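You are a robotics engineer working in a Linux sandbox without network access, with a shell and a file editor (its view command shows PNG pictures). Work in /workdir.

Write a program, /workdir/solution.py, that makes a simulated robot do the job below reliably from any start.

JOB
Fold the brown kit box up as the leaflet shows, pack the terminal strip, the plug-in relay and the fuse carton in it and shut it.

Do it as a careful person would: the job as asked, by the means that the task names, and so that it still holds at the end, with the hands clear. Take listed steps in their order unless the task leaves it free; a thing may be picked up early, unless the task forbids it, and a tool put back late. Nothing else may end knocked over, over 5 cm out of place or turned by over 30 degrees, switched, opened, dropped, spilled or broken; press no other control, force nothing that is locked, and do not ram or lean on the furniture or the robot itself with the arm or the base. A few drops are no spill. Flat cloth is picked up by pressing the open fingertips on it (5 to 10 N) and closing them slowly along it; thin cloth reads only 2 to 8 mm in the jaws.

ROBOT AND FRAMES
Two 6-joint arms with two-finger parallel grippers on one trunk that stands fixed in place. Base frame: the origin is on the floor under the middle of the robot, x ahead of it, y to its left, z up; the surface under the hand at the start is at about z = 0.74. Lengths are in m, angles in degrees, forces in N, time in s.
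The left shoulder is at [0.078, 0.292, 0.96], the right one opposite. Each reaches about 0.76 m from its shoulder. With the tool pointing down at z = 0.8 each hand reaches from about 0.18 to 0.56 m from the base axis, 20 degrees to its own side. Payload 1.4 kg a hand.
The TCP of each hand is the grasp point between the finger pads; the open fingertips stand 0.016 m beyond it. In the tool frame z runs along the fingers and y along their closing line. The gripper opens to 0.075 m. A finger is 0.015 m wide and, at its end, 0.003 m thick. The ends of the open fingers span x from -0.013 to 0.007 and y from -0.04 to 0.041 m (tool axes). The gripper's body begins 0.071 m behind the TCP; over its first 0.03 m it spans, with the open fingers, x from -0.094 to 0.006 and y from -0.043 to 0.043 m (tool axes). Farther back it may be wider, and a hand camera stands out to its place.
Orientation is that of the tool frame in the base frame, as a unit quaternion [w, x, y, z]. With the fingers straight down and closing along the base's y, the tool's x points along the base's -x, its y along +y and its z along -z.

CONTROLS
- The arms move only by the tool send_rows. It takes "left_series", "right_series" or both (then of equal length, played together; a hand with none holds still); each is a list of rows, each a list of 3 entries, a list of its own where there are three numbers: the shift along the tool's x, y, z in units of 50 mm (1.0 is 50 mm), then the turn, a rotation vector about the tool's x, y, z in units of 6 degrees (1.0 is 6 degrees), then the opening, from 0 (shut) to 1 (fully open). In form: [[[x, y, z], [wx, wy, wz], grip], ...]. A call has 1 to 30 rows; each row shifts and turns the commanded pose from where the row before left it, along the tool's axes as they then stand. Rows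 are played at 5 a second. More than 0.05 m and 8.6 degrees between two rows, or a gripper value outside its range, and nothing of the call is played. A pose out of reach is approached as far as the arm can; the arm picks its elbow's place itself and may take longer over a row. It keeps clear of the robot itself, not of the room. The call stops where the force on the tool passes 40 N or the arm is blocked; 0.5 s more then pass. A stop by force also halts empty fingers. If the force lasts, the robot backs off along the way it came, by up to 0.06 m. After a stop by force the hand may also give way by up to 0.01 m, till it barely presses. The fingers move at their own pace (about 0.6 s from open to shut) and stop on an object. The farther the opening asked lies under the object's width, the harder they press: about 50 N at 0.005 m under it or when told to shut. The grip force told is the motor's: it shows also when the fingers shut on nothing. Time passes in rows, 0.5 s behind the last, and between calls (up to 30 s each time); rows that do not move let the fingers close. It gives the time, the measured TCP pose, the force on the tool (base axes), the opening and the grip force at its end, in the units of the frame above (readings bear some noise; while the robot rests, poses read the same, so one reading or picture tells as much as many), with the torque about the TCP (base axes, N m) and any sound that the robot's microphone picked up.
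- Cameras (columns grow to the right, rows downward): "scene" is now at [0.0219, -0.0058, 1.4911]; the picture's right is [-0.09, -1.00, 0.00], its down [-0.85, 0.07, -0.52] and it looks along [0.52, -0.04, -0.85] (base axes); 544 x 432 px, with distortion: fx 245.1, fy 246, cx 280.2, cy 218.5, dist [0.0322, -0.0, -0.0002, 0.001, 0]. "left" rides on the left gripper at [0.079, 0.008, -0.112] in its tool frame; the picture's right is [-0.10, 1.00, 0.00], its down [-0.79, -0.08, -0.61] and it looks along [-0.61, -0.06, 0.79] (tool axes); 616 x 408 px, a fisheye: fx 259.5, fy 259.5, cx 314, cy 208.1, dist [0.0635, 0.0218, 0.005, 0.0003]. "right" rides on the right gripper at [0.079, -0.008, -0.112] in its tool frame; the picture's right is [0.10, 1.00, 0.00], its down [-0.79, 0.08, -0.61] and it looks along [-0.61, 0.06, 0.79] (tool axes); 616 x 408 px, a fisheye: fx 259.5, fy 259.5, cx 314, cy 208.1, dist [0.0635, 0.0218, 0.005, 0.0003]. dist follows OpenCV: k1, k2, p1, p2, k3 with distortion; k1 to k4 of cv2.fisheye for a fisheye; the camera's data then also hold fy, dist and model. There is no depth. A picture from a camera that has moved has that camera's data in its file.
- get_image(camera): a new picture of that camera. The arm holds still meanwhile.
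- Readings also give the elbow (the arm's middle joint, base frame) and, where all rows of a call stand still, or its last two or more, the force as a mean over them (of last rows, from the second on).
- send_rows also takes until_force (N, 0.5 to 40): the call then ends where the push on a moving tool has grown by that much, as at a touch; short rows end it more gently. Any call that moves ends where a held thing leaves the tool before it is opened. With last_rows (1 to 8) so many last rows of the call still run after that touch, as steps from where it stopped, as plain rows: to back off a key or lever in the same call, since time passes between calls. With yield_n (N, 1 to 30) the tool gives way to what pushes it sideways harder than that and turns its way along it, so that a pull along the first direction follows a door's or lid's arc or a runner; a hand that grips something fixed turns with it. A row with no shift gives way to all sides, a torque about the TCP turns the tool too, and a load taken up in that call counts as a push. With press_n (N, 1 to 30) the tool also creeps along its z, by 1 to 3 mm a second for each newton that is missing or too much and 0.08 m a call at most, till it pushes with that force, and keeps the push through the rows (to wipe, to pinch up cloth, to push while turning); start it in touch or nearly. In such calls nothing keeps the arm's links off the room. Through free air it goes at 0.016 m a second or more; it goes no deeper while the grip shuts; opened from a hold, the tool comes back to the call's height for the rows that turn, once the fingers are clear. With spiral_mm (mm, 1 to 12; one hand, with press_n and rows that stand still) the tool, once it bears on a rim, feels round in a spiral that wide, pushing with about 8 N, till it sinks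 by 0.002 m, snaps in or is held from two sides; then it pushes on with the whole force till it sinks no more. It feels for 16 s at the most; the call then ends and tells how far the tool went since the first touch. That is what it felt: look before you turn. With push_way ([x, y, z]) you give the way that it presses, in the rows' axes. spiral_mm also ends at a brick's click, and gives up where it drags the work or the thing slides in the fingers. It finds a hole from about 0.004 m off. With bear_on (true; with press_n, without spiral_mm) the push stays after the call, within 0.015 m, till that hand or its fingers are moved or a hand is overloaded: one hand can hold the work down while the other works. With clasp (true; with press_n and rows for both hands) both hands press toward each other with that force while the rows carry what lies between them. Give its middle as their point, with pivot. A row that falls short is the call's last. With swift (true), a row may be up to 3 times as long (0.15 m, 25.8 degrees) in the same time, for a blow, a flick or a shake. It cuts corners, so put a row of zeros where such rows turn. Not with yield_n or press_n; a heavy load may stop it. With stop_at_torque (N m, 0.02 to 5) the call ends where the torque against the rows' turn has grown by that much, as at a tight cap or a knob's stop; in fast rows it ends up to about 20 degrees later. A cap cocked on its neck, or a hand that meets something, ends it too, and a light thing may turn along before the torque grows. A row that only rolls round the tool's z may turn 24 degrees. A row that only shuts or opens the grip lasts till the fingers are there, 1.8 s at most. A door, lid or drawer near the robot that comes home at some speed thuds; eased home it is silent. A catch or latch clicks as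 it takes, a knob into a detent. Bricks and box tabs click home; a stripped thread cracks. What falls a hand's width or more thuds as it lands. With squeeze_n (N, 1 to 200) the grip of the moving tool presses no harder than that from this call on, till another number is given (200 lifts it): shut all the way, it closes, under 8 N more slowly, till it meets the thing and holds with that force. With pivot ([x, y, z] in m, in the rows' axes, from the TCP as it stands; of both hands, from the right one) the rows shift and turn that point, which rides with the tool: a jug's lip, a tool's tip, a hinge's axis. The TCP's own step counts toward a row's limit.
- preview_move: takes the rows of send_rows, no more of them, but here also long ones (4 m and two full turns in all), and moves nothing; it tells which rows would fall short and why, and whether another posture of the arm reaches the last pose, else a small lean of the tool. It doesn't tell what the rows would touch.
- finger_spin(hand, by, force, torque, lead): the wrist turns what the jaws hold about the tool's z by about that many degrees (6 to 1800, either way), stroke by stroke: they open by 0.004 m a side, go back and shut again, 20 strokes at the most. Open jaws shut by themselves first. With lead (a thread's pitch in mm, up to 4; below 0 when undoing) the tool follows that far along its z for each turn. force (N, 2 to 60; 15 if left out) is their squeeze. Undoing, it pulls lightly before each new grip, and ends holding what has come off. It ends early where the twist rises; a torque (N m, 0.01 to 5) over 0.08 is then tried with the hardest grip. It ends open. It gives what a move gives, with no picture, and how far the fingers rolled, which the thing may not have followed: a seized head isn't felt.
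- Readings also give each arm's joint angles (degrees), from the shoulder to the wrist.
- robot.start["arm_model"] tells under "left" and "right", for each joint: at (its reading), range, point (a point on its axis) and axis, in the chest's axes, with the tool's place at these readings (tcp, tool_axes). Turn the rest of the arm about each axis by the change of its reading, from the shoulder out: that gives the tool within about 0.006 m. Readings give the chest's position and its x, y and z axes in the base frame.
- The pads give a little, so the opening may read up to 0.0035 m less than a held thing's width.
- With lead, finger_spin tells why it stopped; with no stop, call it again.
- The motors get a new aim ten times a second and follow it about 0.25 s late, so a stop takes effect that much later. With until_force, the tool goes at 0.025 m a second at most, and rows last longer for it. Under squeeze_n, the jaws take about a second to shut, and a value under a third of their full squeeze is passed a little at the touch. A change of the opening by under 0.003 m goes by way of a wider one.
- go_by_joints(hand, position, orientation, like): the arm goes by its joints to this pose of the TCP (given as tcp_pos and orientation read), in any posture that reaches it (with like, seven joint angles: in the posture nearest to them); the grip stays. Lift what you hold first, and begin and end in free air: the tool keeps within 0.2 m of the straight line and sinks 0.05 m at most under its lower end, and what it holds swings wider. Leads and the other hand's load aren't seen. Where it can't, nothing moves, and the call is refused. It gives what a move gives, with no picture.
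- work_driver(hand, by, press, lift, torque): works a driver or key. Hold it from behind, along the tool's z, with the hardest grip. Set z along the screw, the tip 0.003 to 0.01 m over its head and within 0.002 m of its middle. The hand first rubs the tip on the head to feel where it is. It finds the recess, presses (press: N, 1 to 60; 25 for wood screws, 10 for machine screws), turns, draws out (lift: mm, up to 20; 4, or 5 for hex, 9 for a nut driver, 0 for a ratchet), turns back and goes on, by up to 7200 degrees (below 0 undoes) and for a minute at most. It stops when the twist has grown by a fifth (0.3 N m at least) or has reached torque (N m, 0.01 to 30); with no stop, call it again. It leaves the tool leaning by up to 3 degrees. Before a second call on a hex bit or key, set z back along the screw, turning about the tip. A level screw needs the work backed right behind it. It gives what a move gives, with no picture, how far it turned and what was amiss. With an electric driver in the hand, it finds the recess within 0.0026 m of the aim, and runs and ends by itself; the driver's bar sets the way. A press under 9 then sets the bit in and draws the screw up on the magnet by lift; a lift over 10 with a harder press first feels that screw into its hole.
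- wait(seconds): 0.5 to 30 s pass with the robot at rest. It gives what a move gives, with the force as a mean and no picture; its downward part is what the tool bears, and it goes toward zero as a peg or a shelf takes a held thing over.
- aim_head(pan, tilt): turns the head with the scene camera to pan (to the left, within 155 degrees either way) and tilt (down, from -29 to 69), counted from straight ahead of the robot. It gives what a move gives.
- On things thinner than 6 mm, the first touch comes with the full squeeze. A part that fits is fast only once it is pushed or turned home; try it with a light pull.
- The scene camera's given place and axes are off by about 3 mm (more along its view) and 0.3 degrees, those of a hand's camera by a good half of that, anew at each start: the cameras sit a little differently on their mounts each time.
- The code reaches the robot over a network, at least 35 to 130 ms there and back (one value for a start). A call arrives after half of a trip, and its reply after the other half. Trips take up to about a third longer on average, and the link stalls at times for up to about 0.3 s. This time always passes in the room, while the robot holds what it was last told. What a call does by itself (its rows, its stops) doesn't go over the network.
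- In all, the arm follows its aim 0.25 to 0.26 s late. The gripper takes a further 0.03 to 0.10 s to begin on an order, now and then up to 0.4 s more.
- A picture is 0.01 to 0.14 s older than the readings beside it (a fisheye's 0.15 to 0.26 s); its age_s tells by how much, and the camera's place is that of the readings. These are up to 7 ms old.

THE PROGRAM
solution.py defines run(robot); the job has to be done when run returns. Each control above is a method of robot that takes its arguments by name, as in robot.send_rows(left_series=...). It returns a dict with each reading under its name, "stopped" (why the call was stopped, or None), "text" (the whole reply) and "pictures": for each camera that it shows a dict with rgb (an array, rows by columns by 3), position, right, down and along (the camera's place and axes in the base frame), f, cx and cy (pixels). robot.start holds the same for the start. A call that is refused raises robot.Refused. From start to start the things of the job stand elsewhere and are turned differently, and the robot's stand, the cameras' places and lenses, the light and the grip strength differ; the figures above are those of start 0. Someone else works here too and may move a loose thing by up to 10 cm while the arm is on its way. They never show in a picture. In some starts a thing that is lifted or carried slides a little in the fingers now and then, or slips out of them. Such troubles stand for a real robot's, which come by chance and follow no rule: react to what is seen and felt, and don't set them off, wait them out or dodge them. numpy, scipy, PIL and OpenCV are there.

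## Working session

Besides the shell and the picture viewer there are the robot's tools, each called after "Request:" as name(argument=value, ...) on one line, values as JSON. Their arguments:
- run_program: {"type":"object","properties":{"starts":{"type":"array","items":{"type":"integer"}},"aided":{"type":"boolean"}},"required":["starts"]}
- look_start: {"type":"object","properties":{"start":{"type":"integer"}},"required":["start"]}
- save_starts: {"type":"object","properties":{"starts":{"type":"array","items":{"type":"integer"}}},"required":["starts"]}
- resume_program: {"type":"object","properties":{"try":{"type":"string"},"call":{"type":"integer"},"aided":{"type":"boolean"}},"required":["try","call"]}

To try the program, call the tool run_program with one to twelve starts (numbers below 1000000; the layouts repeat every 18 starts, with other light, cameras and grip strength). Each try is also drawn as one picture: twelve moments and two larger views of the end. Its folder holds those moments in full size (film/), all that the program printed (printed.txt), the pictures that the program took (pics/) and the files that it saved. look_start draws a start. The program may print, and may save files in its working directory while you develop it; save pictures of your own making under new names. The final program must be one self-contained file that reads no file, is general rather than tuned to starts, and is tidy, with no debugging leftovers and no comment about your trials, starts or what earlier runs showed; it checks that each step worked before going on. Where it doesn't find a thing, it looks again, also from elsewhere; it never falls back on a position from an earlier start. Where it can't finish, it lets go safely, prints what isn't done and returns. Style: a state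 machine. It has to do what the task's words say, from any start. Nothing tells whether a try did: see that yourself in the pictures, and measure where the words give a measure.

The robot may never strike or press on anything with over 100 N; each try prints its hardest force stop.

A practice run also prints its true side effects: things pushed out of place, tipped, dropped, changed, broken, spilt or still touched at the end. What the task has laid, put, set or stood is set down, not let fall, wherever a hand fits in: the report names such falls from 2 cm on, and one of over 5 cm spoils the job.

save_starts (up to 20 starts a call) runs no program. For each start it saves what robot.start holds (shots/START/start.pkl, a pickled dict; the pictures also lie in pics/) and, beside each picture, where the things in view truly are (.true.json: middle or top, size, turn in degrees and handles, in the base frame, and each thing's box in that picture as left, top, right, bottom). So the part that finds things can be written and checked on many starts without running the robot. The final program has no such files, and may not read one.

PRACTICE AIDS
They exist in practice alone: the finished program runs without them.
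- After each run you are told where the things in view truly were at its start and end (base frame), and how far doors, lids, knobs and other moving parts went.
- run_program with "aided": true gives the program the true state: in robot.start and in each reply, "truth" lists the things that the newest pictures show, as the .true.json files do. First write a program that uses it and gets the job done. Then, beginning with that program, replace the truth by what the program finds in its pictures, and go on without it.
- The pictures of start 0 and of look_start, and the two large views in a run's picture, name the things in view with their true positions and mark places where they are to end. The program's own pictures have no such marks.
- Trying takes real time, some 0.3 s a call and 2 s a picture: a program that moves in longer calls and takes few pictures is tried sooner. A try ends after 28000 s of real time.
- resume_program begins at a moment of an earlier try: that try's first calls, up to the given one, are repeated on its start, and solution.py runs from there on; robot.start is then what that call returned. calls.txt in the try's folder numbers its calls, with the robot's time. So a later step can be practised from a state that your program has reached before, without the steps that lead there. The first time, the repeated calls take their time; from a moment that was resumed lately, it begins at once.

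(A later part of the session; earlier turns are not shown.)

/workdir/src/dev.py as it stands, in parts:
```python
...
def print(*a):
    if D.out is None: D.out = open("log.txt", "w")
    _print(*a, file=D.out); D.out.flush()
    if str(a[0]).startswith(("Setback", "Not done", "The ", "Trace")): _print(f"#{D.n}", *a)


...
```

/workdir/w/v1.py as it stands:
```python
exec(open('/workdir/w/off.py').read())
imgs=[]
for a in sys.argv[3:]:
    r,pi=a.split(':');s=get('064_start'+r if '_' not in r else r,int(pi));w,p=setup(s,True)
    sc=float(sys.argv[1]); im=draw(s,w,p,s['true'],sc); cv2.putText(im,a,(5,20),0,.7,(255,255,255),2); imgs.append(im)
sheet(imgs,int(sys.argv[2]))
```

```bash
cd /workdir; cut -c1-200 runs/071_start48/log.txt | sed -n 1,200p | grep -v "sight" | head -70; cut -c1-200 runs/071_start41/log.txt | grep -v sight | sed -n 12,45p
```

```text
inject 0
== #0 t0 r0 survey
  #4 p1 track scene 1.00 box 313,-6,157 err [-1.6  5.9  0.1]
  #7 p2 track left 1.00 box 313,-6,157 err [-2.4  3.7  0.1]
  #10 p3 track left 1.00 box 313,-6,157 err [-2.4  3.6  0.2]
  #13 p4 track left 1.00 box 313,-6,157 err [-2.6  4.   0.1]
  #17 p5 track right 1.00 box 313,-6,157 err [-3.5  2.2  0. ]
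  #20 p6 track right 0.74 box 313,-6,157 err [-7.3  0.3 -0. ]
  #23 p7 track right 1.00 box 313,-6,157 err [-9.  -0.2 -0.2]
== #24 t40 r70 clear
> #24 t40 r70 take fuse carton
> #40 t59 r98 park right fuse carton 
> #53 t74 r123 take terminal strip
> #72 t97 r154 park left terminal strip 
> #88 t117 r184 take plug-in relay
> #103 t133 r211 park left plug-in relay 
== #117 t152 r240 sides
> #117 t152 r240 shift [345.  60. 187.]
  #120 p17 find_again r 1.00 box 313,-6,157 err [-12.8  -4.9  -0.2]
  #124 p18 look l 0.99 box 313,-6,157 err [-11.8  -3.5  -0.3]
  #132 p19 find_again l 0.09 box 337,57,158 err [11.2 -0.2 30.2]
Setback while raising the sides: the box is not where it was
  #143 p20 track scene 1.00 box 337,57,158 err [-10.3  -2.1  -0.2]
  #147 p21 gauge l 0.99 box 337,57,158 err [-7.5 -2.8 -0.4]
== #147 t207 r325 sides
> #147 t207 r325 shift [341.  49. 187.]
  #150 p22 find_again r 0.95 box 337,57,158 err [-7.9 -4.7 -0.8]
  #154 p23 look l 1.00 box 337,57,158 err [-9.4 -3.7 -0.6]
  #162 p24 find_again l 0.13 box 338,56,158 err [ -4.4 -10.2  25.2]
Setback while raising the sides: the box is not where it was
  #173 p25 track scene 1.00 box 338,56,158 err [-10.2  -2.1  -0.3]
  #177 p26 gauge l 0.99 box 338,56,158 err [-7.5 -2.8 -0.6]
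== #177 t259 r401 sides
> #177 t259 r401 shift [340.  49. 187.]
  #180 p27 find_again r 0.95 box 338,56,158 err [-8.5 -4.4 -0.8]
  #183 p28 look l 0.99 box 338,56,158 err [-9.2 -3.8 -0.6]
  #191 p29 find_again l 0.09 box 341,54,158 err [-3.6 -7.5 23.9]
Setback while raising the sides: the box is not where it was
  #202 p30 track scene 1.00 box 341,54,158 err [-10.5  -2.   -0.4]
  #206 p31 gauge l 0.99 box 341,54,158 err [-8.  -2.9 -0.7]
== #206 t310 r472 sides
> #206 t310 r472 shift [340.  50. 187.]
  #209 p32 find_again r 0.97 box 341,54,158 err [-8.3 -4.2 -0.9]
  #213 p33 look l 1.00 box 341,54,158 err [-9.4 -3.6 -0.7]
  #221 p34 find_again l 0.16 box 333,56,159 err [ 0.2 -8.4 24.2]
Setback while raising the sides: the box is not where it was
  #232 p35 track scene 1.00 box 333,56,159 err [-9.7 -1.5 -0.7]
  #236 p36 gauge l 0.99 box 333,56,159 err [-7.7 -2.5 -1. ]
== #236 t362 r549 sides
> #236 t362 r549 shift [342.  49. 187.]
  #239 p37 find_again r 0.93 box 333,56,159 err [-7.7 -3.4 -1.2]
  #242 p38 look l 1.00 box 333,56,159 err [-8.7 -2.9 -1. ]
  #250 p39 find_again l 0.13 box 338,53,158 err [-1.8 -8.9 24.6]
Setback while raising the sides: the box is not where it was
  #261 p40 track scene 1.00 box 338,53,158 err [-9.7 -1.3 -0.2]
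  #265 p41 gauge l 0.99 box 338,53,158 err [-7.8 -2.3 -0.5]
== #265 t414 r622 sides
> #265 t414 r622 shift [340.  50. 187.]
  #268 p42 find_again r 0.95 box 338,53,158 err [-8.4 -3.4 -0.7]
  #270 p43 look l 1.00 box 338,53,158 err [-9.  -2.8 -0.5]
  #278 p44 find_again l 0.14 box 342,55,158 err [-4.6 -5.8 23.7]
Setback while raising the sides: the box is not where it was
  #289 p45 track scene 1.00 box 342,55,158 err [-9.4 -0.9 -0.5]
  #293 p46 gauge l 0.99 box 342,55,158 err [-7.7 -1.3 -0.8]
== #293 t463 r688 sides
> #293 t463 r688 shift [339.  49. 187.]
  #296 p47 find_again r 0.98 box 342,55,158 err [-7.9 -3.  -1. ]
  #299 p48 look l 1.00 box 342,55,158 err [-8.6 -2.3 -0.8]
  #307 p49 find_again l 0.10 box 341,55,158 err [-4.  -8.5 24.4]
Setback while raising the sides: the box is not where it was
> #41 t63 r107 park right fuse carton 
> #56 t82 r140 take plug-in relay
> #71 t102 r172 park left plug-in relay 
> #83 t118 r198 take terminal strip
> #100 t139 r230 park left terminal strip 
== #114 t160 r261 sides
> #114 t160 r261 shift [345.  46. 187.]
  #117 p17 find_again r 0.83 box 315,63,149 err [0.5 3.9 0.4]
  #120 p18 look l 0.99 box 315,63,149 err [-2.5  1.9  1. ]
  #128 p19 find_again l 0.23 box 363,43,172 err [-22.   11.9   9.9]
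Setback while raising the sides: the box is not where it was
  #138 p20 track scene 1.00 box 363,43,172 err [-2.7  2.2  0.6]
  #141 p21 gauge l 1.00 box 363,43,172 err [-5.8  4.1  0.9]
== #141 t213 r346 sides
> #141 t213 r346 shift [332.  51. 182.]
  #144 p22 find_again r 1.00 box 363,43,172 err [-0.7  6.4  0.9]
  #146 p23 look l 0.99 box 363,43,172 err [-1.4  4.3  1.3]
  #154 p24 find_again l 1.00 box 352,49,176 err [-7.5  5.9  1.8]
> #154 t230 r382 prise left  48 -0 27
  #157 p25 look l 1.00 box 352,49,176 err [-8.5  6.8  1.8]
  #171 p27 gauge l 1.00 box 349,49,177 err [-7.4  5.6  1.5] s- 11(+2)
> #171 t253 r428 clamp left  48 14 149 66
  #178 p28 look l 0.76 box 361,51,173 err [-18.6   3.1   5. ] s- 9(+5)
  #193 p30 gauge l 0.03 box 349,45,176 err [-7.9  4.2  1.4] s- 45(-32)!!
Setback while raising the sides: the box is not where it was
  #204 p31 track scene 1.00 box 349,45,176 err [-5.5  3.9  0.9]
  #210 p33 gauge l 0.95 box 349,45,176 err [-8.3  3.1  1.6]
== #210 t328 r554 sides
> #210 t328 r554 clamp left  48 44 149 67
  #217 p34 look l 1.00 box 349,45,176 err [-10.3   4.5   2.2]
  #232 p36 gauge l 0.94 box 410,43,176 err [-7.9  5.8  2. ] s- 87(+1) fe- -11(-2)
> #232 t379 r646 prise left  48 0 27
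  #237 p37 look l 0.89 box 410,43,176 err [-9.2  5.2  2.1]
  #247 p39 gauge l 0.84 box 412,42,176 err [-8.7  6.7  1.7] s+ 15(-2) be- -11(-1)
```

```bash
cd /workdir && for s in 37 43; do echo == $s; grep -A22 "== .* back_wall" runs/071_start$s/log.txt | head -26 | cut -c1-200; done; for s in 36 38 40 41 45 46 50 52 53; do echo == $s;  grep -A12 "== .* back_wall" runs/071_start$s/log.txt | grep -B3 gauge | cut -c1-200; done; cat w/calls.py
```

```text
== 37
== #830 t1655 r2724 back_wall
> #830 t1655 r2724 scoop
  #834 p129 look l 0.53 box 407,53,178 err [-4.2  3.4  0.6]
  #842 p130 look r 0.80 box 407,53,178 err [-4.2  2.8  0.6]
  #858 p132 gauge l 0.82 box 407,53,178 err [-7.1  3.4 -0.1] back 4(+8)!! lid 28(-12)!!
> #858 t1720 r2823 scoop
  #864 p133 look l 0.50 box 407,53,178 err [-5.6  2.9  0.1] lid 28(-12)!!
  #872 p134 look r 0.75 box 407,53,178 err [-5.1  2.6  0.6] back 4(+9)!! lid 28(-11)!!
  #886 p136 gauge l 0.79 box 407,52,178 err [-7.1  4.1 -0. ] back 4(+8)!! lid 28(-13)!!
> #886 t1792 r2919 scoop
  #893 p137 look l 0.56 box 407,52,178 err [-5.7  4.5  0.2] lid 28(-13)!!
  #900 p138 look r 0.75 box 407,52,178 err [-5.2  3.7  0.6] back 4(+9)!! lid 28(-12)!!
  #914 p140 gauge l 0.83 box 407,53,178 err [-7.   3.4  0. ] back 5(+3) lid 29(-5)
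> #914 t1866 r3044 scoop
  #919 p141 look l 0.53 box 407,53,178 err [-5.7  3.1  0.2] lid 29(-5)
  #926 p142 look r 0.72 box 407,53,178 err [-5.   2.9  0.7] back 5(+3) lid 29(-4)
  #940 p144 gauge l 0.80 box 407,53,178 err [-6.6  3.4 -0.2] back 4(+8)!! lid 28(-12)!!
Setback while raising the back wall: the back wall does not come up
  #948 p145 track scene 0.76 box 407,53,178 err [-5.9  3.  -0.2] back 4(+9)!! lid 28(-11)!! flap 50(+3)
  #951 p146 gauge l 0.85 box 409,63,179 err [-6.9  0.6 -0. ] back 4(+8)!! lid 28(-11)!!
== #951 t1974 r3151 back_wall
> #951 t1974 r3151 scoop
  #956 p147 look l 0.57 box 409,63,179 err [-5.7  1.  -0. ] lid 28(-11)!!
  #963 p148 look r 0.73 box 409,63,179 err [-5.3  1.   0.3] back 4(+9)!! lid 29(-11)!!
  #976 p150 gauge l 0.83 box 409,62,179 err [-7.8  3.8 -0.3] back 5(+3) lid 30(-6)!! flap 50(+3)
> #976 t2036 r3225 scoop
== 43
== #633 t1289 r2134 back_wall
> #633 t1289 r2134 scoop
  #638 p108 look l 0.75 box 391,49,180 err [12.4  4.1  0.6]
  #644 p109 look r 0.88 box 391,49,180 err [12.3  3.4  0.6]
  #658 p111 gauge l 0.88 box 392,49,180 err [10.3  6.7  0.1] lid 15(-7)!!
> #658 t1351 r2228 scoop
  #663 p112 look l 0.68 box 392,49,180 err [11.   5.9  0.4] lid 15(-7)!!
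  #669 p113 look r 0.78 box 392,49,180 err [11.7  5.5  0.8] lid 15(-6)!!
  #682 p115 gauge l 0.89 box 392,48,180 err [10.6  6.7  0.1]
> #682 t1420 r2344 scoop
  #686 p116 look l 0.68 box 392,48,180 err [11.4  6.3  0.4]
  #697 p117 look r 0.86 box 392,48,180 err [12.   5.9  0.8]
  #710 p119 gauge l 0.87 box 392,48,180 err [9.9 6.5 0.3] lid 17(-1)
> #710 t1493 r2454 scoop
  #714 p120 look l 0.67 box 392,48,180 err [11.2  5.7  0.6]
  #723 p121 look r 0.87 box 392,48,180 err [11.6  4.9  0.7]
  #736 p123 gauge l 0.87 box 392,48,-180 err [10.5  5.6  0.2] lid 18(-18)!!
Setback while raising the back wall: the back wall does not come up
  #744 p124 track scene 0.91 box 392,48,-180 err [7.7 4.9 0.1] back 4(+13)!! lid 18(-18)!!
  #747 p125 gauge l 0.91 box 392,48,-180 err [11.2  2.6  0.1] lid 18(-18)!!
== #747 t1587 r2581 back_wall
> #747 t1587 r2581 scoop
  #752 p126 look l 0.77 box 392,48,-180 err [12.1  2.7  0.3] back 4(+12)!! lid 18(-18)!!
  #763 p127 look r 0.78 box 392,48,-180 err [12.2  2.   0.6] lid 18(-17)!!
  #777 p129 gauge l 0.88 box 392,48,180 err [10.1  5.9  0.1] back 3(-3) lid 20(+4)
> #777 t1652 r2673 scoop
== 36
> #753 t1384 r2270 scoop
  #758 p124 look l 0.67 box 409,57,-180 err [-7.5 -4.8 -0.2]
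  #768 p125 look r 0.89 box 409,58,-180 err [-8.6 -6.5 -0.5]
  #782 p127 gauge l 0.85 box 408,58,-180 err [-9.2 -3.6 -0.8] lid 0(+14)!!
== 38
> #767 t1464 r2481 scoop
  #775 p125 look l 0.67 box 414,57,178 err [-4.1  0.5  0.2]
  #781 p126 look r 0.89 box 414,57,178 err [-4.  -0.4  0.2]
  #794 p128 gauge l 0.86 box 414,57,178 err [-5.7 -0.1 -0.2] lid 0(+8)!!
== 40
> #697 t1291 r2125 scoop
  #701 p111 look r 0.69 box 414,-51,-1 err [4.7 2.3 0.3]
  #707 p112 look l 0.86 box 414,-51,-1 err [4.5 2.4 0.4]
  #722 p114 gauge r 0.85 box 414,-50,-1 err [ 3.4 -0.6  0.9] top 83(-3) inner 96(+3) lid 0(+7)!!
== 41
  #707 p117 look r 0.87 box 419,41,177 err [-6.2 13.8  3. ] be+ 94(+3)
Setback while raising the back wall: injected
  #723 p118 track scene 0.72 box 433,142,175 err [-11.   11.6   1.4] top 82(-2) inner 98(+1) back 6(-6)!! be+ 94(+3)
  #729 p120 gauge l 0.87 box 433,142,175 err [-14.   18.3   2.4]
--
> #742 t1493 r2529 scoop
  #746 p124 look l 0.62 box 413,42,178 err [-5.4 10.5  3. ] be+ 94(+3)
  #756 p125 look r 0.78 box 413,42,178 err [-4.9 11.5  2.9] be+ 94(+3)
  #770 p127 gauge l 0.83 box 413,42,179 err [-8.5 16.2  1.9] back 43(-7)!! lid 0(+8)!!
== 45
> #723 t1319 r2167 scoop
  #727 p114 look l 0.68 box 401,46,179 err [13.7  6.7  1.2]
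  #736 p115 look r 0.88 box 401,46,179 err [14.1  6.6  1.4]
  #750 p117 gauge l 0.91 box 402,45,179 err [11.3  8.4  0.8] top 81(-1) inner 98(+1) lid 4(+3)
== 46
> #765 t1529 r2439 scoop
  #772 p127 look l 0.68 box 412,67,-180 err [  1.9 -14.1  -1.5] flap 54(+3)
  #780 p128 look r 0.82 box 412,67,-180 err [  1.7 -13.9  -1.6] flap 54(+3)
  #794 p130 gauge l 0.85 box 412,68,-180 err [  1.3 -12.5  -1.9] top 84(-4) inner 95(+4) back 43(-0) flap 54(+3)
== 50
> #802 t1478 r2388 scoop
  #810 p127 look l 0.59 box 398,47,178 err [ 4.2 -0.5 -0.6]
  #817 p128 look r 0.88 box 398,47,178 err [ 3.  -1.5 -0.7]
  #831 p130 gauge l 0.91 box 398,48,179 err [ 2.2 -1.8 -1.5] lid 8(+7)!!
== 52
> #792 t1493 r2554 scoop
  #796 p129 look l 0.67 box 429,37,178 err [-14.7  18.5   2.7]
  #802 p130 look r 0.74 box 429,37,179 err [-13.3  18.5   2. ]
  #817 p132 gauge l 0.77 box 429,36,179 err [-16.5  18.4   0.9] lid 7(-8)!!
== 53
> #829 t1562 r2524 scoop
  #837 p136 look r 0.64 box 407,-29,0 err [  0.  -16.6  -2.3]
  #843 p137 look l 0.88 box 407,-29,0 err [ -0.4 -17.3  -2. ]
  #859 p139 gauge r 0.82 box 407,-29,0 err [ -1.  -17.1  -2.3] lid 8(+17)!!
import pickle,sys,glob,numpy as np
np.set_printoptions(suppress=True, linewidth=250, precision=1)
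d=sorted(glob.glob('/workdir/runs/'+sys.argv[1]+'*'))[-1];C=pickle.load(open(d+'/calls.pkl','rb'));a,b=int(sys.argv[2]),int(sys.argv[3]);opt=sys.argv[4] if len(sys.argv)>4 else ''
last=None;told={}
f=lambda v,p=0:','.join(f'{x:.{p}f}' for x in v)
for c in C:
    if a<=c['n']<=b and (c['where'][0]!='wait' or c['where'][1]!='picture'):
        out=''
        for h in('left','right'):
            r=c[h]
            if last and np.allclose(r['qcmd'],last[h]['qcmd'],atol=1e-3) and r['gapcmd']==last[h]['gapcmd'] and not (opt.count('a') or c['where'][0]=='wait' and r['load'][:3].any()): continue
            tip=np.r_[r['load'][3:] if r['load'][3:].any() else [0,0,16],1];B=np.linalg.inv(c['box']);m=np.array([c['near'] or 1,1,1])
            at=(B@r['tool']@tip)[:3]*m;aim=(B@r['aim']@tip)[:3]*m
            out+=f" {h[0]} [{f(at)}] off[{f(at-aim)}] g{r['gap']:.0f}/{r['grip']:.0f} F[{f(B[:3,:3]@np.array(r['force'])*m)}]"
            if 'q' in opt: out+=f" q[{f(r['q'])}] dq[{f(r['q']-r['qaim'],1)}] c[{f(r['qcmd']-r['qaim'],1)}]"
        ch={k:round(v) for k,v in c['true'].items() if abs(v-told.get(k,0))>1.5};told.update(ch)
        print(f"#{c['n']} {'<'.join(w[:7] for w in c['where'][:2] if w!='go')}{out}",' '.join(f'{k}={v}' for k,v in ch.items()),c['heard'] or '',(c['stop'] or '')[:50])
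    last=c
```

```bash
cd /workdir && python3 w/calls.py 071_start37 834 872; echo; python3 w/calls.py 071_start43 638 683; echo; python3 w/calls.py 071_start36 758 780;  python3 w/calls.py 071_start53 837 859
```

```text
#835 __init_<__init_ l [21,-72,58] off[1,-0,-1] g50/0 F[-0,-0,1] front=90 top=80 inner=99 flap=50 s+=90 be+=94 w+=96 s-=89 be-=92 w-=91  
#836 settle<__init_ l [21,-72,59] off[1,-0,-1] g50/0 F[3,-1,0]   
#837 settle<__init_ l [20,-71,60] off[0,1,0] g50/0 F[-0,-1,-1]   
#838 __init_<__init_ l [22,-75,50] off[2,-3,-2] g50/0 F[-1,1,8]   
#839 scoop<back_wa r [26,346,73] off[1,1,1] g0/37 F[0,-0,0]   
#840 settle<look r [25,345,71] off[-0,0,-1] g0/36 F[1,-0,1]   
#843 scoop<back_wa r [23,316,12] off[-2,0,0] g0/37 F[3,-1,2]   
#844 settle<scoop r [24,316,11] off[-1,0,-0] g0/37 F[-1,0,0]   
#845 settle<scoop r [27,315,10] off[2,-1,-1] g0/36 F[-0,0,-0]   
#846 settle<scoop r [25,316,12] off[0,0,0] g0/36 F[-1,-0,-1]   
#847 scoop<back_wa r [25,217,167] off[0,2,2] g0/36 F[-1,3,2] lid=24  
#848 brace<scoop l [22,-80,50] off[2,-7,-3] g50/0 F[1,-2,13]   
#849 scoop<back_wa r [29,27,199] off[4,0,-1] g0/37 F[3,2,-1] back=4 lid=29  
#850 wait<scoop l [21,-75,50] off[1,-2,-3] g50/0 F[2,1,12] r [29,26,199] off[4,-1,-0] g0/37 F[2,2,0]   
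#851 scoop<back_wa r [24,307,152] off[-1,1,-0] g0/37 F[2,-2,0]   
#852 lift<leave l [20,-72,57] off[-0,1,3] g50/0 F[-2,-1,-2]   
#853 leave<scoop l [21,-160,133] off[1,-0,0] g60/0 F[-1,0,-2]   
#856 travel<visit l [20,-155,142] off[-0,-0,1] g0/35 F[-0,-1,-1]   
#859 __init_<scoop l [21,-112,122] off[1,-2,-0] g50/0 F[-2,-0,-1]   
#860 __init_<__init_ l [21,-73,88] off[1,-1,1] g50/0 F[-2,-0,-1]   
#861 settle<look l [21,-73,87] off[1,-1,-0] g50/0 F[2,-1,0]   
#862 settle<look l [20,-72,87] off[0,-0,-0] g50/0 F[1,-0,-0]   
#865 __init_<__init_ l [22,-73,60] off[2,-1,1] g50/0 F[-0,0,1]   
#866 settle<__init_ l [24,-73,58] off[4,-1,-2] g50/0 F[2,-0,-0]   
#867 settle<__init_ l [21,-72,59] off[1,-0,-1] g50/0 F[2,-0,1]   
#868 __init_<__init_ l [21,-74,51] off[1,-2,-2] g50/0 F[-3,1,9]   
#869 scoop<back_wa r [24,348,100] off[-1,3,-0] g0/36 F[-3,1,-0]   
#870 settle<look r [26,345,100] off[1,0,0] g0/36 F[-1,1,-1]   

#639 __init_<__init_ l [18,-71,62] off[-2,1,2] g50/0 F[0,0,1] front=90 top=80 inner=99 flap=54 s+=89 fe+=90 w+=95 s-=89 fe-=90 w-=92  
#640 settle<__init_ l [20,-72,59] off[0,-0,-0] g50/0 F[-1,0,1]   
#641 __init_<__init_ l [24,-74,49] off[4,-2,-3] g50/0 F[-0,1,10]   
#642 scoop<back_wa r [26,346,71] off[1,1,-0] g0/39 F[1,-1,0] be+=94  
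#645 scoop<back_wa r [26,317,12] off[1,1,1] g0/39 F[2,-1,2]   
#646 settle<scoop r [25,317,11] off[-0,1,0] g0/39 F[3,-1,1]   
#647 scoop<back_wa r [25,215,165] off[-0,1,0] g0/38 F[1,2,-2] lid=26 flap=68  
#648 brace<scoop l [23,-76,49] off[3,-3,-3] g50/0 F[-0,-1,8]   
#649 scoop<back_wa r [25,27,200] off[-0,0,1] g0/38 F[3,2,-0] back=4 be-=92  
#650 wait<scoop l [22,-75,49] off[2,-2,-4] g50/0 F[2,-1,8] r [25,26,200] off[-0,-0,1] g0/39 F[1,-0,-0]   
#651 scoop<back_wa r [26,305,153] off[1,-0,1] g0/39 F[3,-2,0] lid=15 flap=54  
#652 lift<leave l [20,-74,55] off[0,-1,1] g50/0 F[2,0,-1]   
#653 leave<scoop l [21,-160,132] off[1,0,0] g60/0 F[2,-1,-2]   
#656 travel<visit l [20,-155,143] off[-0,-0,2] g10/0 F[-0,-0,-1]   
#659 __init_<scoop l [20,-111,121] off[-0,-1,-1] g50/0 F[-3,-0,-0]   
#660 __init_<__init_ l [21,-73,87] off[1,-1,-1] g50/0 F[-4,-0,-1]   
#661 settle<look l [20,-72,87] off[0,0,-0] g50/0 F[1,-1,0]   
#664 __init_<__init_ l [20,-72,61] off[-0,0,2] g50/0 F[-0,0,2]   
#665 settle<__init_ l [20,-72,59] off[0,0,-0] g50/0 F[-1,-1,1]   
#666 __init_<__init_ l [22,-76,47] off[2,-4,-5] g50/0 F[-1,-0,10]   
#667 scoop<back_wa r [25,345,87] off[0,0,-1] g0/40 F[-3,1,-1]   
#670 scoop<back_wa r [26,312,54] off[1,-0,1] g0/38 F[3,-2,1]   
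#671 scoop<back_wa r [24,177,187] off[-1,1,1] g0/38 F[1,1,-1] lid=47  
#672 brace<scoop l [22,-76,47] off[2,-4,-5] g50/0 F[0,-2,7]   
#673 scoop<back_wa r [24,1,185] off[-1,0,1] g0/39 F[2,1,-1]   
#674 wait<scoop l [22,-76,47] off[2,-4,-5] g50/0 F[0,-2,8] r [23,-1,185] off[-2,-1,1] g0/39 F[2,1,-2]   
#675 scoop<back_wa r [26,286,177] off[1,-1,0] g0/39 F[3,-1,0] lid=16  
#676 lift<leave l [22,-73,53] off[2,-0,-1] g50/0 F[0,-0,-2]   
#677 leave<scoop l [21,-159,131] off[1,1,-1] g60/0 F[0,-1,-1]   
#680 travel<visit l [20,-155,141] off[0,0,-0] g21/0 F[1,-0,-1]   
#683 __init_<scoop l [19,-110,122] off[-1,0,0] g50/0 F[-3,-0,-0]   

#759 __init_<__init_ l [20,-71,61] off[0,1,1] g50/0 F[0,0,1] front=90 top=81 inner=98 flap=54 s+=89 fe+=90 w+=95 s-=89 fe-=90 w-=91  
#760 settle<__init_ l [22,-73,58] off[2,-1,-1] g50/0 F[1,-0,-0]   
#761 settle<__init_ l [22,-72,58] off[2,0,-1] g50/0 F[1,-0,-0]   
#762 settle<__init_ l [21,-72,59] off[1,-0,-1] g50/0 F[1,-0,1]   
#763 __init_<__init_ l [20,-74,54] off[-0,-2,1] g49/0 F[-3,1,9]   
#764 scoop<back_wa r [22,344,72] off[-3,-1,0] g0/39 F[-1,1,2] be+=94  
#765 settle<look r [26,344,71] off[1,-1,-1] g0/39 F[-0,-0,-0]   
#766 settle<look r [26,344,71] off[1,-1,-0] g0/39 F[2,-1,1]   
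#769 scoop<back_wa r [23,317,11] off[-2,1,-0] g0/39 F[3,-2,2]   
#770 settle<scoop r [24,316,11] off[-1,0,-0] g0/39 F[1,-1,1]   
#771 scoop<back_wa r [23,215,165] off[-2,2,0] g0/38 F[0,2,-0] lid=15 flap=67  
#772 brace<scoop l [21,-73,53] off[1,-1,0] g49/0 F[1,-1,13]   
#773 scoop<back_wa r [23,23,206] off[-2,-3,8] g0/38 F[3,2,2] lid=13  
#774 wait<scoop l [21,-72,53] off[1,0,0] g50/0 F[1,1,12] r [23,22,207] off[-2,-4,8] g0/38 F[1,2,2]   
#775 scoop<back_wa r [26,306,151] off[1,0,-0] g0/38 F[4,-2,0] lid=0 flap=54 be-=91  
#776 lift<leave l [18,-72,56] off[-1,0,3] g50/0 F[1,1,-2]   
#777 leave<scoop l [20,-160,133] off[-0,0,1] g60/0 F[0,0,-2]   
#780 travel<visit l [19,-156,143] off[-1,-1,2] g25/0 F[3,0,-1]   
#838 __init_<__init_ r [19,-72,59] off[-1,-0,-1] g50/0 F[0,-1,-0] front=90 top=81 inner=98 flap=55 s+=89 fe+=90 w+=94 s-=89 fe-=90 w-=97  
#839 __init_<__init_ r [21,-74,51] off[1,-2,-2] g50/0 F[-2,1,9]   
#840 scoop<back_wa l [24,345,73] off[-1,0,1] g0/40 F[-0,-0,1] be-=93  
#841 settle<look l [25,345,72] off[-0,0,1] g0/41 F[-0,-0,0]   
#844 scoop<back_wa l [26,318,12] off[1,2,0] g0/41 F[2,-2,2]   
#845 settle<scoop l [26,316,12] off[1,-0,0] g0/41 F[0,-1,-0]   
#846 settle<scoop l [26,316,12] off[1,-0,0] g0/41 F[0,-1,-0]   
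#847 settle<scoop l [26,316,12] off[1,-0,0] g0/40 F[2,-1,1]   
#848 scoop<back_wa l [25,217,167] off[0,2,2] g0/40 F[-2,3,0] lid=16  
#849 brace<scoop r [22,-75,50] off[2,-3,-3] g50/1 F[0,-3,14]   
#850 scoop<back_wa l [24,24,202] off[-1,-3,3] g0/41 F[1,1,2] lid=19  
#851 wait<scoop l [24,23,202] off[-1,-3,3] g0/41 F[2,2,1] r [22,-72,50] off[3,-1,-3] g50/0 F[1,-2,13]   
#852 scoop<back_wa l [24,304,151] off[-1,-1,-0] g0/41 F[1,-2,0] lid=8  
#853 lift<leave r [20,-70,56] off[-0,1,2] g50/0 F[-2,0,-1]   
#854 leave<scoop r [20,-159,132] off[0,1,-0] g60/0 F[1,-0,-1]   
#857 travel<visit r [21,-155,143] off[1,-0,2] g32/0 F[-2,-1,-1]   
```

```bash
cd /workdir && python3 w/calls.py 071_start48 117 133 q; python3 w/calls.py 071_start48 150 163 q;  python3 w/calls.py 071_start45 826 852; grep -n "" runs/071_start45/log.txt | sed -n '/take fuse carton/,$p' | tail -n 60 | head -30 | cut -c1-220
```

```text
#117 retire<clear l [191,-350,240] off[1,0,2] g75/0 F[1,-0,-1] q[-24,-7,106,74,89,0] dq[-0.3,-0.6,0.1,0.1,-0.1,-0.2] c[0.3,-0.5,-0.8,0.5,-0.3,0.4]   
#118 shift<take_st l [3,-21,91] off[3,-1,-0] g0/36 F[4,-1,-0] q[46,32,92,50,79,-29] dq[0.1,-0.5,0.9,-0.3,0.2,0.6] c[0.3,0.9,-0.8,0.5,-0.3,-0.1] r [-42,222,92] off[-2,-0,0] g0/34 F[-1,1,1] q[24,-14,147,34,80,-59] dq[-0.3,0.2,-0.3,-0.0,0.0,0.2] c[0.1,0.5,0.3,-0.4,-0.4,-0.2]   
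#121 settle<look l [-0,-27,90] off[1,-1,-1] g0/36 F[2,-1,-0] q[46,33,92,50,79,-30] dq[0.0,-0.1,0.4,-0.2,0.1,0.1] c[-0.1,1.1,-1.2,0.6,-0.4,-0.5]   
#122 settle<look l [-2,-26,91] off[0,-0,-0] g0/35 F[1,1,0] q[46,33,91,50,79,-30] dq[0.0,0.1,-0.1,0.1,0.1,0.1] c[-0.1,1.2,-1.4,0.7,-0.5,-0.5]   
#125 shift<take_st l [3,-20,10] off[3,0,-1] g0/35 F[-1,0,1] q[46,42,97,36,78,-29] dq[0.2,0.3,-0.2,0.6,-0.1,0.3] c[0.1,1.2,0.2,-0.1,-0.5,0.4] r [-42,222,11] off[-2,-0,0] g0/34 F[-0,0,1] q[24,3,156,7,80,-60] dq[-0.2,0.2,-0.2,0.1,0.0,-0.3] c[-0.3,0.5,0.3,-0.4,0.3,-0.2]   
#126 shift<take_st l [3,-21,2] off[3,-1,-1] g0/36 F[0,1,2] q[46,42,98,34,78,-30] dq[0.1,0.0,0.2,0.3,-0.1,-0.0] c[-0.1,1.2,0.2,-0.1,-0.5,-0.5] r [-40,222,3] off[0,-0,-0] g0/34 F[1,-1,2] q[24,6,157,4,80,-60] dq[0.2,0.1,-0.0,-0.1,0.2,0.2] c[0.1,0.5,0.3,-0.4,0.3,0.3]   
#127 shift<take_st l [3,-26,2] off[3,-4,-2] g0/35 F[-3,3,4] q[46,42,99,34,80,-29] dq[0.1,-0.1,0.8,-0.2,1.1,-0.0] c[-0.9,1.2,1.3,1.1,3.8,-0.2] r [-52,209,4] off[-8,-10,0] g0/34 F[1,0,1] q[24,7,155,3,79,-61] dq[0.0,0.8,-0.8,-2.1,-0.2,-0.1] c[-0.3,0.9,-0.8,-2.9,-0.6,-0.7]   
#128 shift<take_st l [0,-105,1] off[3,-7,-3] g0/35 F[-1,2,4] q[33,37,109,26,82,-12] dq[-0.1,0.2,0.4,0.2,1.8,-0.2] c[-0.9,1.0,1.1,0.4,4.1,-0.5] r [-167,83,-0] off[-8,-8,-4] g0/34 F[2,2,1] q[23,35,111,25,76,-92] dq[-0.2,0.9,-0.1,-3.0,-0.3,-0.6] c[0.1,1.7,-0.5,-3.0,-0.4,-0.7]   
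#129 shift<take_st l [-4,-98,92] off[-1,1,1] g0/36 F[-2,0,-1] q[33,26,102,43,80,-12] dq[-0.1,-0.2,0.0,-0.2,-0.2,0.1] c[-0.1,-0.5,-1.4,0.7,-0.5,0.4] r [-160,90,92] off[-1,-0,1] g0/34 F[-0,-0,-1] q[23,23,104,45,76,-91] dq[0.0,0.0,-0.4,0.3,0.2,0.3] c[0.1,-0.9,-0.6,0.2,0.3,0.3]   
#130 stand_b<shift l [3,-150,111] off[3,-0,0] g75/0 F[-2,2,0] q[17,5,124,44,76,-64] dq[0.2,-0.5,0.5,0.0,0.0,-0.0] c[-0.1,-0.5,0.2,0.7,-0.5,-0.5] r [-1,269,113] off[-1,-1,1] g75/0 F[-2,-1,0] q[15,15,111,48,73,-77] dq[0.2,-0.1,-0.3,0.1,0.2,0.3] c[-0.3,-0.9,0.3,0.2,-0.4,0.3]   
#133 withdra<run l [6,-158,111] off[3,-2,0] g75/0 F[0,0,-1] q[17,4,125,44,76,-64] dq[-0.1,-0.5,0.5,0.4,-0.1,-0.3] c[-0.1,-0.5,0.2,0.7,-0.5,-0.5]   
#151 settle<look l [4,-22,90] off[4,-0,-1] g0/36 F[-1,-0,0] q[37,29,99,49,78,-38] dq[0.0,-0.2,0.6,0.0,-0.1,0.1] c[0.2,-0.5,0.2,0.7,0.4,0.4]   
#152 settle<look l [0,-22,92] off[-0,-0,1] g0/36 F[1,-1,-0] q[37,29,98,49,78,-38] dq[0.1,-0.1,-0.1,0.2,0.2,0.1] c[0.1,1.1,-1.3,0.7,0.4,-0.5]   
#155 shift<take_st l [2,-20,11] off[2,-0,-0] g0/37 F[-0,0,1] q[37,37,105,34,78,-38] dq[-0.1,-0.1,0.3,0.0,-0.2,0.4] c[0.1,1.1,0.1,-0.1,-0.5,0.4] r [-42,221,12] off[-2,-1,1] g0/39 F[-0,-0,1] q[30,16,140,11,80,-21] dq[-0.1,-0.0,-0.2,-0.2,0.0,-0.0] c[0.1,0.5,0.3,-0.4,0.3,0.3]   
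#156 shift<take_st l [1,-21,2] off[1,-1,-1] g0/36 F[-2,0,2] q[37,39,105,32,78,-38] dq[0.0,-0.0,0.2,-0.0,0.1,-0.2] c[0.1,1.1,0.1,-0.1,0.4,-0.5] r [-40,221,3] off[-0,-1,0] g0/40 F[-1,0,0] q[30,17,140,9,80,-21] dq[0.2,0.1,-0.2,0.1,0.0,0.1] c[0.1,0.5,0.3,-0.4,0.3,0.3]   
#157 shift<take_st l [-24,-12,5] off[-24,8,1] g0/36 F[2,-1,0] q[37,39,104,28,78,-38] dq[0.0,0.2,-0.9,-4.2,-0.3,-0.5] c[0.0,0.6,-1.4,-5.0,-0.6,-0.2] r [-56,216,2] off[-12,-5,-2] g0/40 F[2,2,1] q[29,19,139,7,81,-23] dq[-0.4,0.9,-0.5,-2.3,1.2,-0.9] c[-0.6,1.2,-0.7,-3.0,1.7,-0.9]   
#158 shift<take_st l [-26,-15,3] off[-22,3,-1] g0/36 F[-1,0,1] q[36,37,108,22,81,-11] dq[-0.0,0.3,-0.3,-4.6,0.5,-0.6] c[0.0,0.6,0.0,-4.5,0.6,0.2] r [-173,167,-2] off[-15,-6,-6] g0/40 F[2,1,1] q[20,38,106,26,77,-60] dq[-0.3,1.3,-0.5,-3.4,1.3,-0.8] c[-0.6,1.7,-0.5,-3.6,1.0,-1.0]   
#159 shift<take_st l [-4,-19,93] off[-1,-0,2] g0/37 F[1,1,-1] q[35,26,101,43,80,-10] dq[-0.2,-0.2,-0.0,0.1,-0.3,-0.2] c[-0.1,-0.4,-1.3,0.7,-0.5,0.4] r [-157,173,91] off[0,-0,0] g0/39 F[2,1,-1] q[21,26,100,46,76,-59] dq[0.0,-0.0,0.0,-0.1,-0.1,0.1] c[0.1,-0.9,-0.6,0.2,-0.4,0.3]   
#160 stand_b<shift l [1,-150,112] off[1,0,1] g75/0 F[-1,2,1] q[20,5,124,43,76,-62] dq[0.1,-0.3,0.2,-0.0,0.0,-0.1] c[-0.1,-0.4,0.1,0.7,-0.5,-0.5] r [0,270,110] off[0,0,-1] g75/0 F[-2,-1,0] q[13,14,113,47,73,-79] dq[-0.1,0.4,-0.2,0.2,-0.1,0.1] c[-0.3,-0.9,0.3,0.2,-0.4,-0.2]   
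#163 withdra<run l [6,-156,110] off[1,-1,0] g75/0 F[-1,1,0] q[19,5,124,43,76,-62] dq[-0.0,-0.3,0.3,0.0,-0.0,-0.0] c[-0.1,-0.4,0.1,0.7,-0.5,-0.5]   
#826 travel<set_dow l [-6,-16,86] off[1,-1,-0] g48/0 F[1,1,-1] front=90 top=81 inner=98 back=43 lid=4 s+=89 fe+=90 be+=94 s-=89 fe-=90 be-=90  
#829 travel<insert l [-6,-158,89] off[1,-0,-2] g75/0 F[-1,1,-0] flap=53  
#830 retire<take l [146,-335,238] off[2,2,-0] g75/0 F[0,0,-1] w+=96 w-=92  
#831 travel<take r [63,509,116] off[5,-4,1] g74/0 F[2,-2,-1]   
#832 settle<sight r [57,514,114] off[-1,1,-1] g74/0 F[1,-2,-0]   
#833 settle<sight r [57,514,114] off[-1,1,-1] g74/0 F[1,-0,0]   
#834 settle<sight r [57,514,115] off[-1,1,0] g74/0 F[0,0,0]   
#835 settle<sight r [57,515,115] off[-1,1,0] g74/0 F[-1,-1,-1]   
#838 travel<take r [33,494,73] off[0,0,-1] g74/0 F[-1,1,-0]   
#841 travel<take r [35,502,34] off[2,-3,-1] g70/0 F[0,-1,1]   
#842 settle<take r [29,506,35] off[-4,1,1] g70/0 F[0,-1,-0]   
#843 settle<take r [32,505,35] off[-0,-0,-0] g70/0 F[-2,1,-1]   
#844 travel<take r [33,511,5] off[1,-2,-1] g70/0 F[-0,-1,0]   
#845 take<pack r [34,511,3] off[1,-2,-3] g42/24 F[1,-0,1]   
#846 travel<take r [29,515,40] off[-3,1,-1] g42/24 F[-0,-0,-1]   
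#847 travel<carry r [122,377,39] off[79,375,-35] g42/24 F[-2,0,-2]   
#848 travel<carry r [88,6,70] off[45,4,-4] g12/0 F[-1,-1,0]   stopped in row 25 (right hand): the held thing lef
#849 anchor<withdra l [145,-336,240] off[-0,0,0] g75/0 F[0,0,-0] r [90,6,70] off[2,-0,0] g0/0 F[-2,-0,0]   
#850 withdra<run l [146,-335,241] off[1,1,1] g75/0 F[-1,-0,-1]   
#851 withdra<run r [91,6,70] off[0,0,-0] g0/0 F[-1,-1,0]   
#852 travel<withdra r [92,21,142] off[2,-3,4] g0/0 F[1,0,-0]   
150:> #829 t1488 r2396 take fuse carton
151:  #837 p126 sight fuse carton fit 0.92 [ 384.  -456.4] 93 true [ 357. -458.  750.] 92.0 tilt 0
152:  #840 p127 sight fuse carton fit 0.93 [ 384.  -457.9] 93 true [ 357. -458.  750.] 92.0 tilt 0
153:> #846 t1512 r2424 insert right fuse carton 43
154:   !! call 848 stopped stopped in row 25 (right hand): the held thing left the tool; the commanded pose is now the measured one
155:Setback while packing the parts: stopped in row 25 (right hand): the held thing left the tool; the commanded pose is now the measured one
156:  #859 p128 track scene 0.88 box 402,45,179 err [10.8  6.1  0.9] lid 4(+3)
157:  #862 p129 gauge l 0.89 box 402,45,179 err [11.6  5.4  0.9] lid 4(+3)
158:== #862 t1546 r2467 pack
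159:> #862 t1546 r2467 take fuse carton
160:  #866 p130 sight fuse carton fit 0.00 None 0 true [255.  40. 750.] -91.0 tilt 0
161:  #869 p131 search fuse carton fit 0.93 [270.   44.9] 90 true [255.  40. 750.] -91.0 tilt 0
162:  #873 p132 sight fuse carton fit 0.96 [267.6  39. ] 90 true [255.  40. 750.] -91.0 tilt 0
163:  #876 p133 sight fuse carton fit 0.89 [268.5  35.1] 87 true [255.  40. 750.] -91.0 tilt 0
164:> #883 t1580 r2515 insert left fuse carton 43
165:  #889 p134 look l 0.14 box 439,67,160 err [-25.1 -15.9  20.1] back 40(+1) lid 3(+4)
166:Setback while packing the parts: the box is not where it was
167:  #898 p135 track scene 0.86 box 439,67,160 err [ 9.3  4.9 -0. ] be+ 90(+5)!!
168:  #902 p136 gauge l 0.92 box 439,67,160 err [9.  7.6 0.5] be+ 90(+5)!!
169:== #902 t1611 r2561 pack
170:> #902 t1611 r2561 take fuse carton
171:  #909 p137 sight fuse carton fit 0.00 None 0 true [405.  49. 764.] -76.0 tilt 144
172:  #936 p144 search fuse carton fit 0.00 None 0 true [405.  49. 764.] -76.0 tilt 144
173:Setback while packing the parts: the fuse carton is nowhere to be seen
174:  #943 p145 track scene 0.86 box 439,67,160 err [9.3 5.4 0.1] be+ 90(+5)!!
175:  #947 p146 gauge l 0.93 box 439,67,160 err [9.  7.3 0.7]
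176:== #947 t1670 r2634 pack
177:  #975 p153 search fuse carton fit 0.00 None 0 true [405.  49. 764.] -76.0 tilt 144
178:Setback while packing the parts: the fuse carton is nowhere to be seen
179:  #982 p154 track scene 0.86 box 439,67,160 err [9.4 5.5 0.1] be+ 90(+5)!!
```

```bash
cd /workdir && ls runs/071_start48/pics | head -30; cat w/bias.py; python3 w/v1.py 1.3 2 071_start48:22 071_start48:23 071_start48:17 071_start48:18; python3 - <<'E'
from PIL import Image
import glob
a=Image.open('/workdir/w/m.png');f=sorted(glob.glob('/workdir/runs/071_start48/pics/*scene*.png'))
print(f[:4])
b=[Image.open(x).resize((800,635)) for x in (f[1],f[2])]
m=Image.new('RGB',(a.width,a.height+635));m.paste(a,(0,0));m.paste(b[0],(0,a.height));m.paste(b[1],(800,a.height));m.save('/workdir/w/m.png')
E
```

```text
000_left.json
000_left.png
000_right.json
000_right.png
000_scene.json
000_scene.png
004_scene.json
004_scene.png
008_left.json
008_left.png
011_left.json
011_left.png
015_left.json
015_left.png
020_right.json
020_right.png
024_right.json
024_right.png
028_right.json
028_right.png
037_right.json
037_right.png
042_right.json
042_right.png
064_right.json
064_right.png
070_left.json
070_left.png
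078_left.json
078_left.png
# mean q - qcmd in free air between stops
import pickle,sys,glob,numpy as np
np.set_printoptions(suppress=True, linewidth=250, precision=1)
for d in sorted(glob.glob('/workdir/runs/'+sys.argv[1]+'*')):
    C=pickle.load(open(d+'/calls.pkl','rb'));seg={'left':[],'right':[]};n0=0;print(d[-11:])
    for c in C+[dict(stop='end',n=9999)]:
        if c['n']>int(sys.argv[2]) and c['n']!=9999: continue
        if c['stop']:
            if len(seg['left'])>8: print('  ',n0,c['n'],*[np.median(seg[h],0) for h in seg if seg[h]],c['stop'][17:60])
            seg={'left':[],'right':[]};n0=c['n'];continue
        for h in seg:
            if not c[h]['load'][:3].any(): seg[h].append(c[h]['q']-c[h]['qcmd'])
['/workdir/runs/071_start48/pics/000_scene.png', '/workdir/runs/071_start48/pics/004_scene.png', '/workdir/runs/071_start48/pics/171_scene.png', '/workdir/runs/071_start48/pics/205_scene.png']
```

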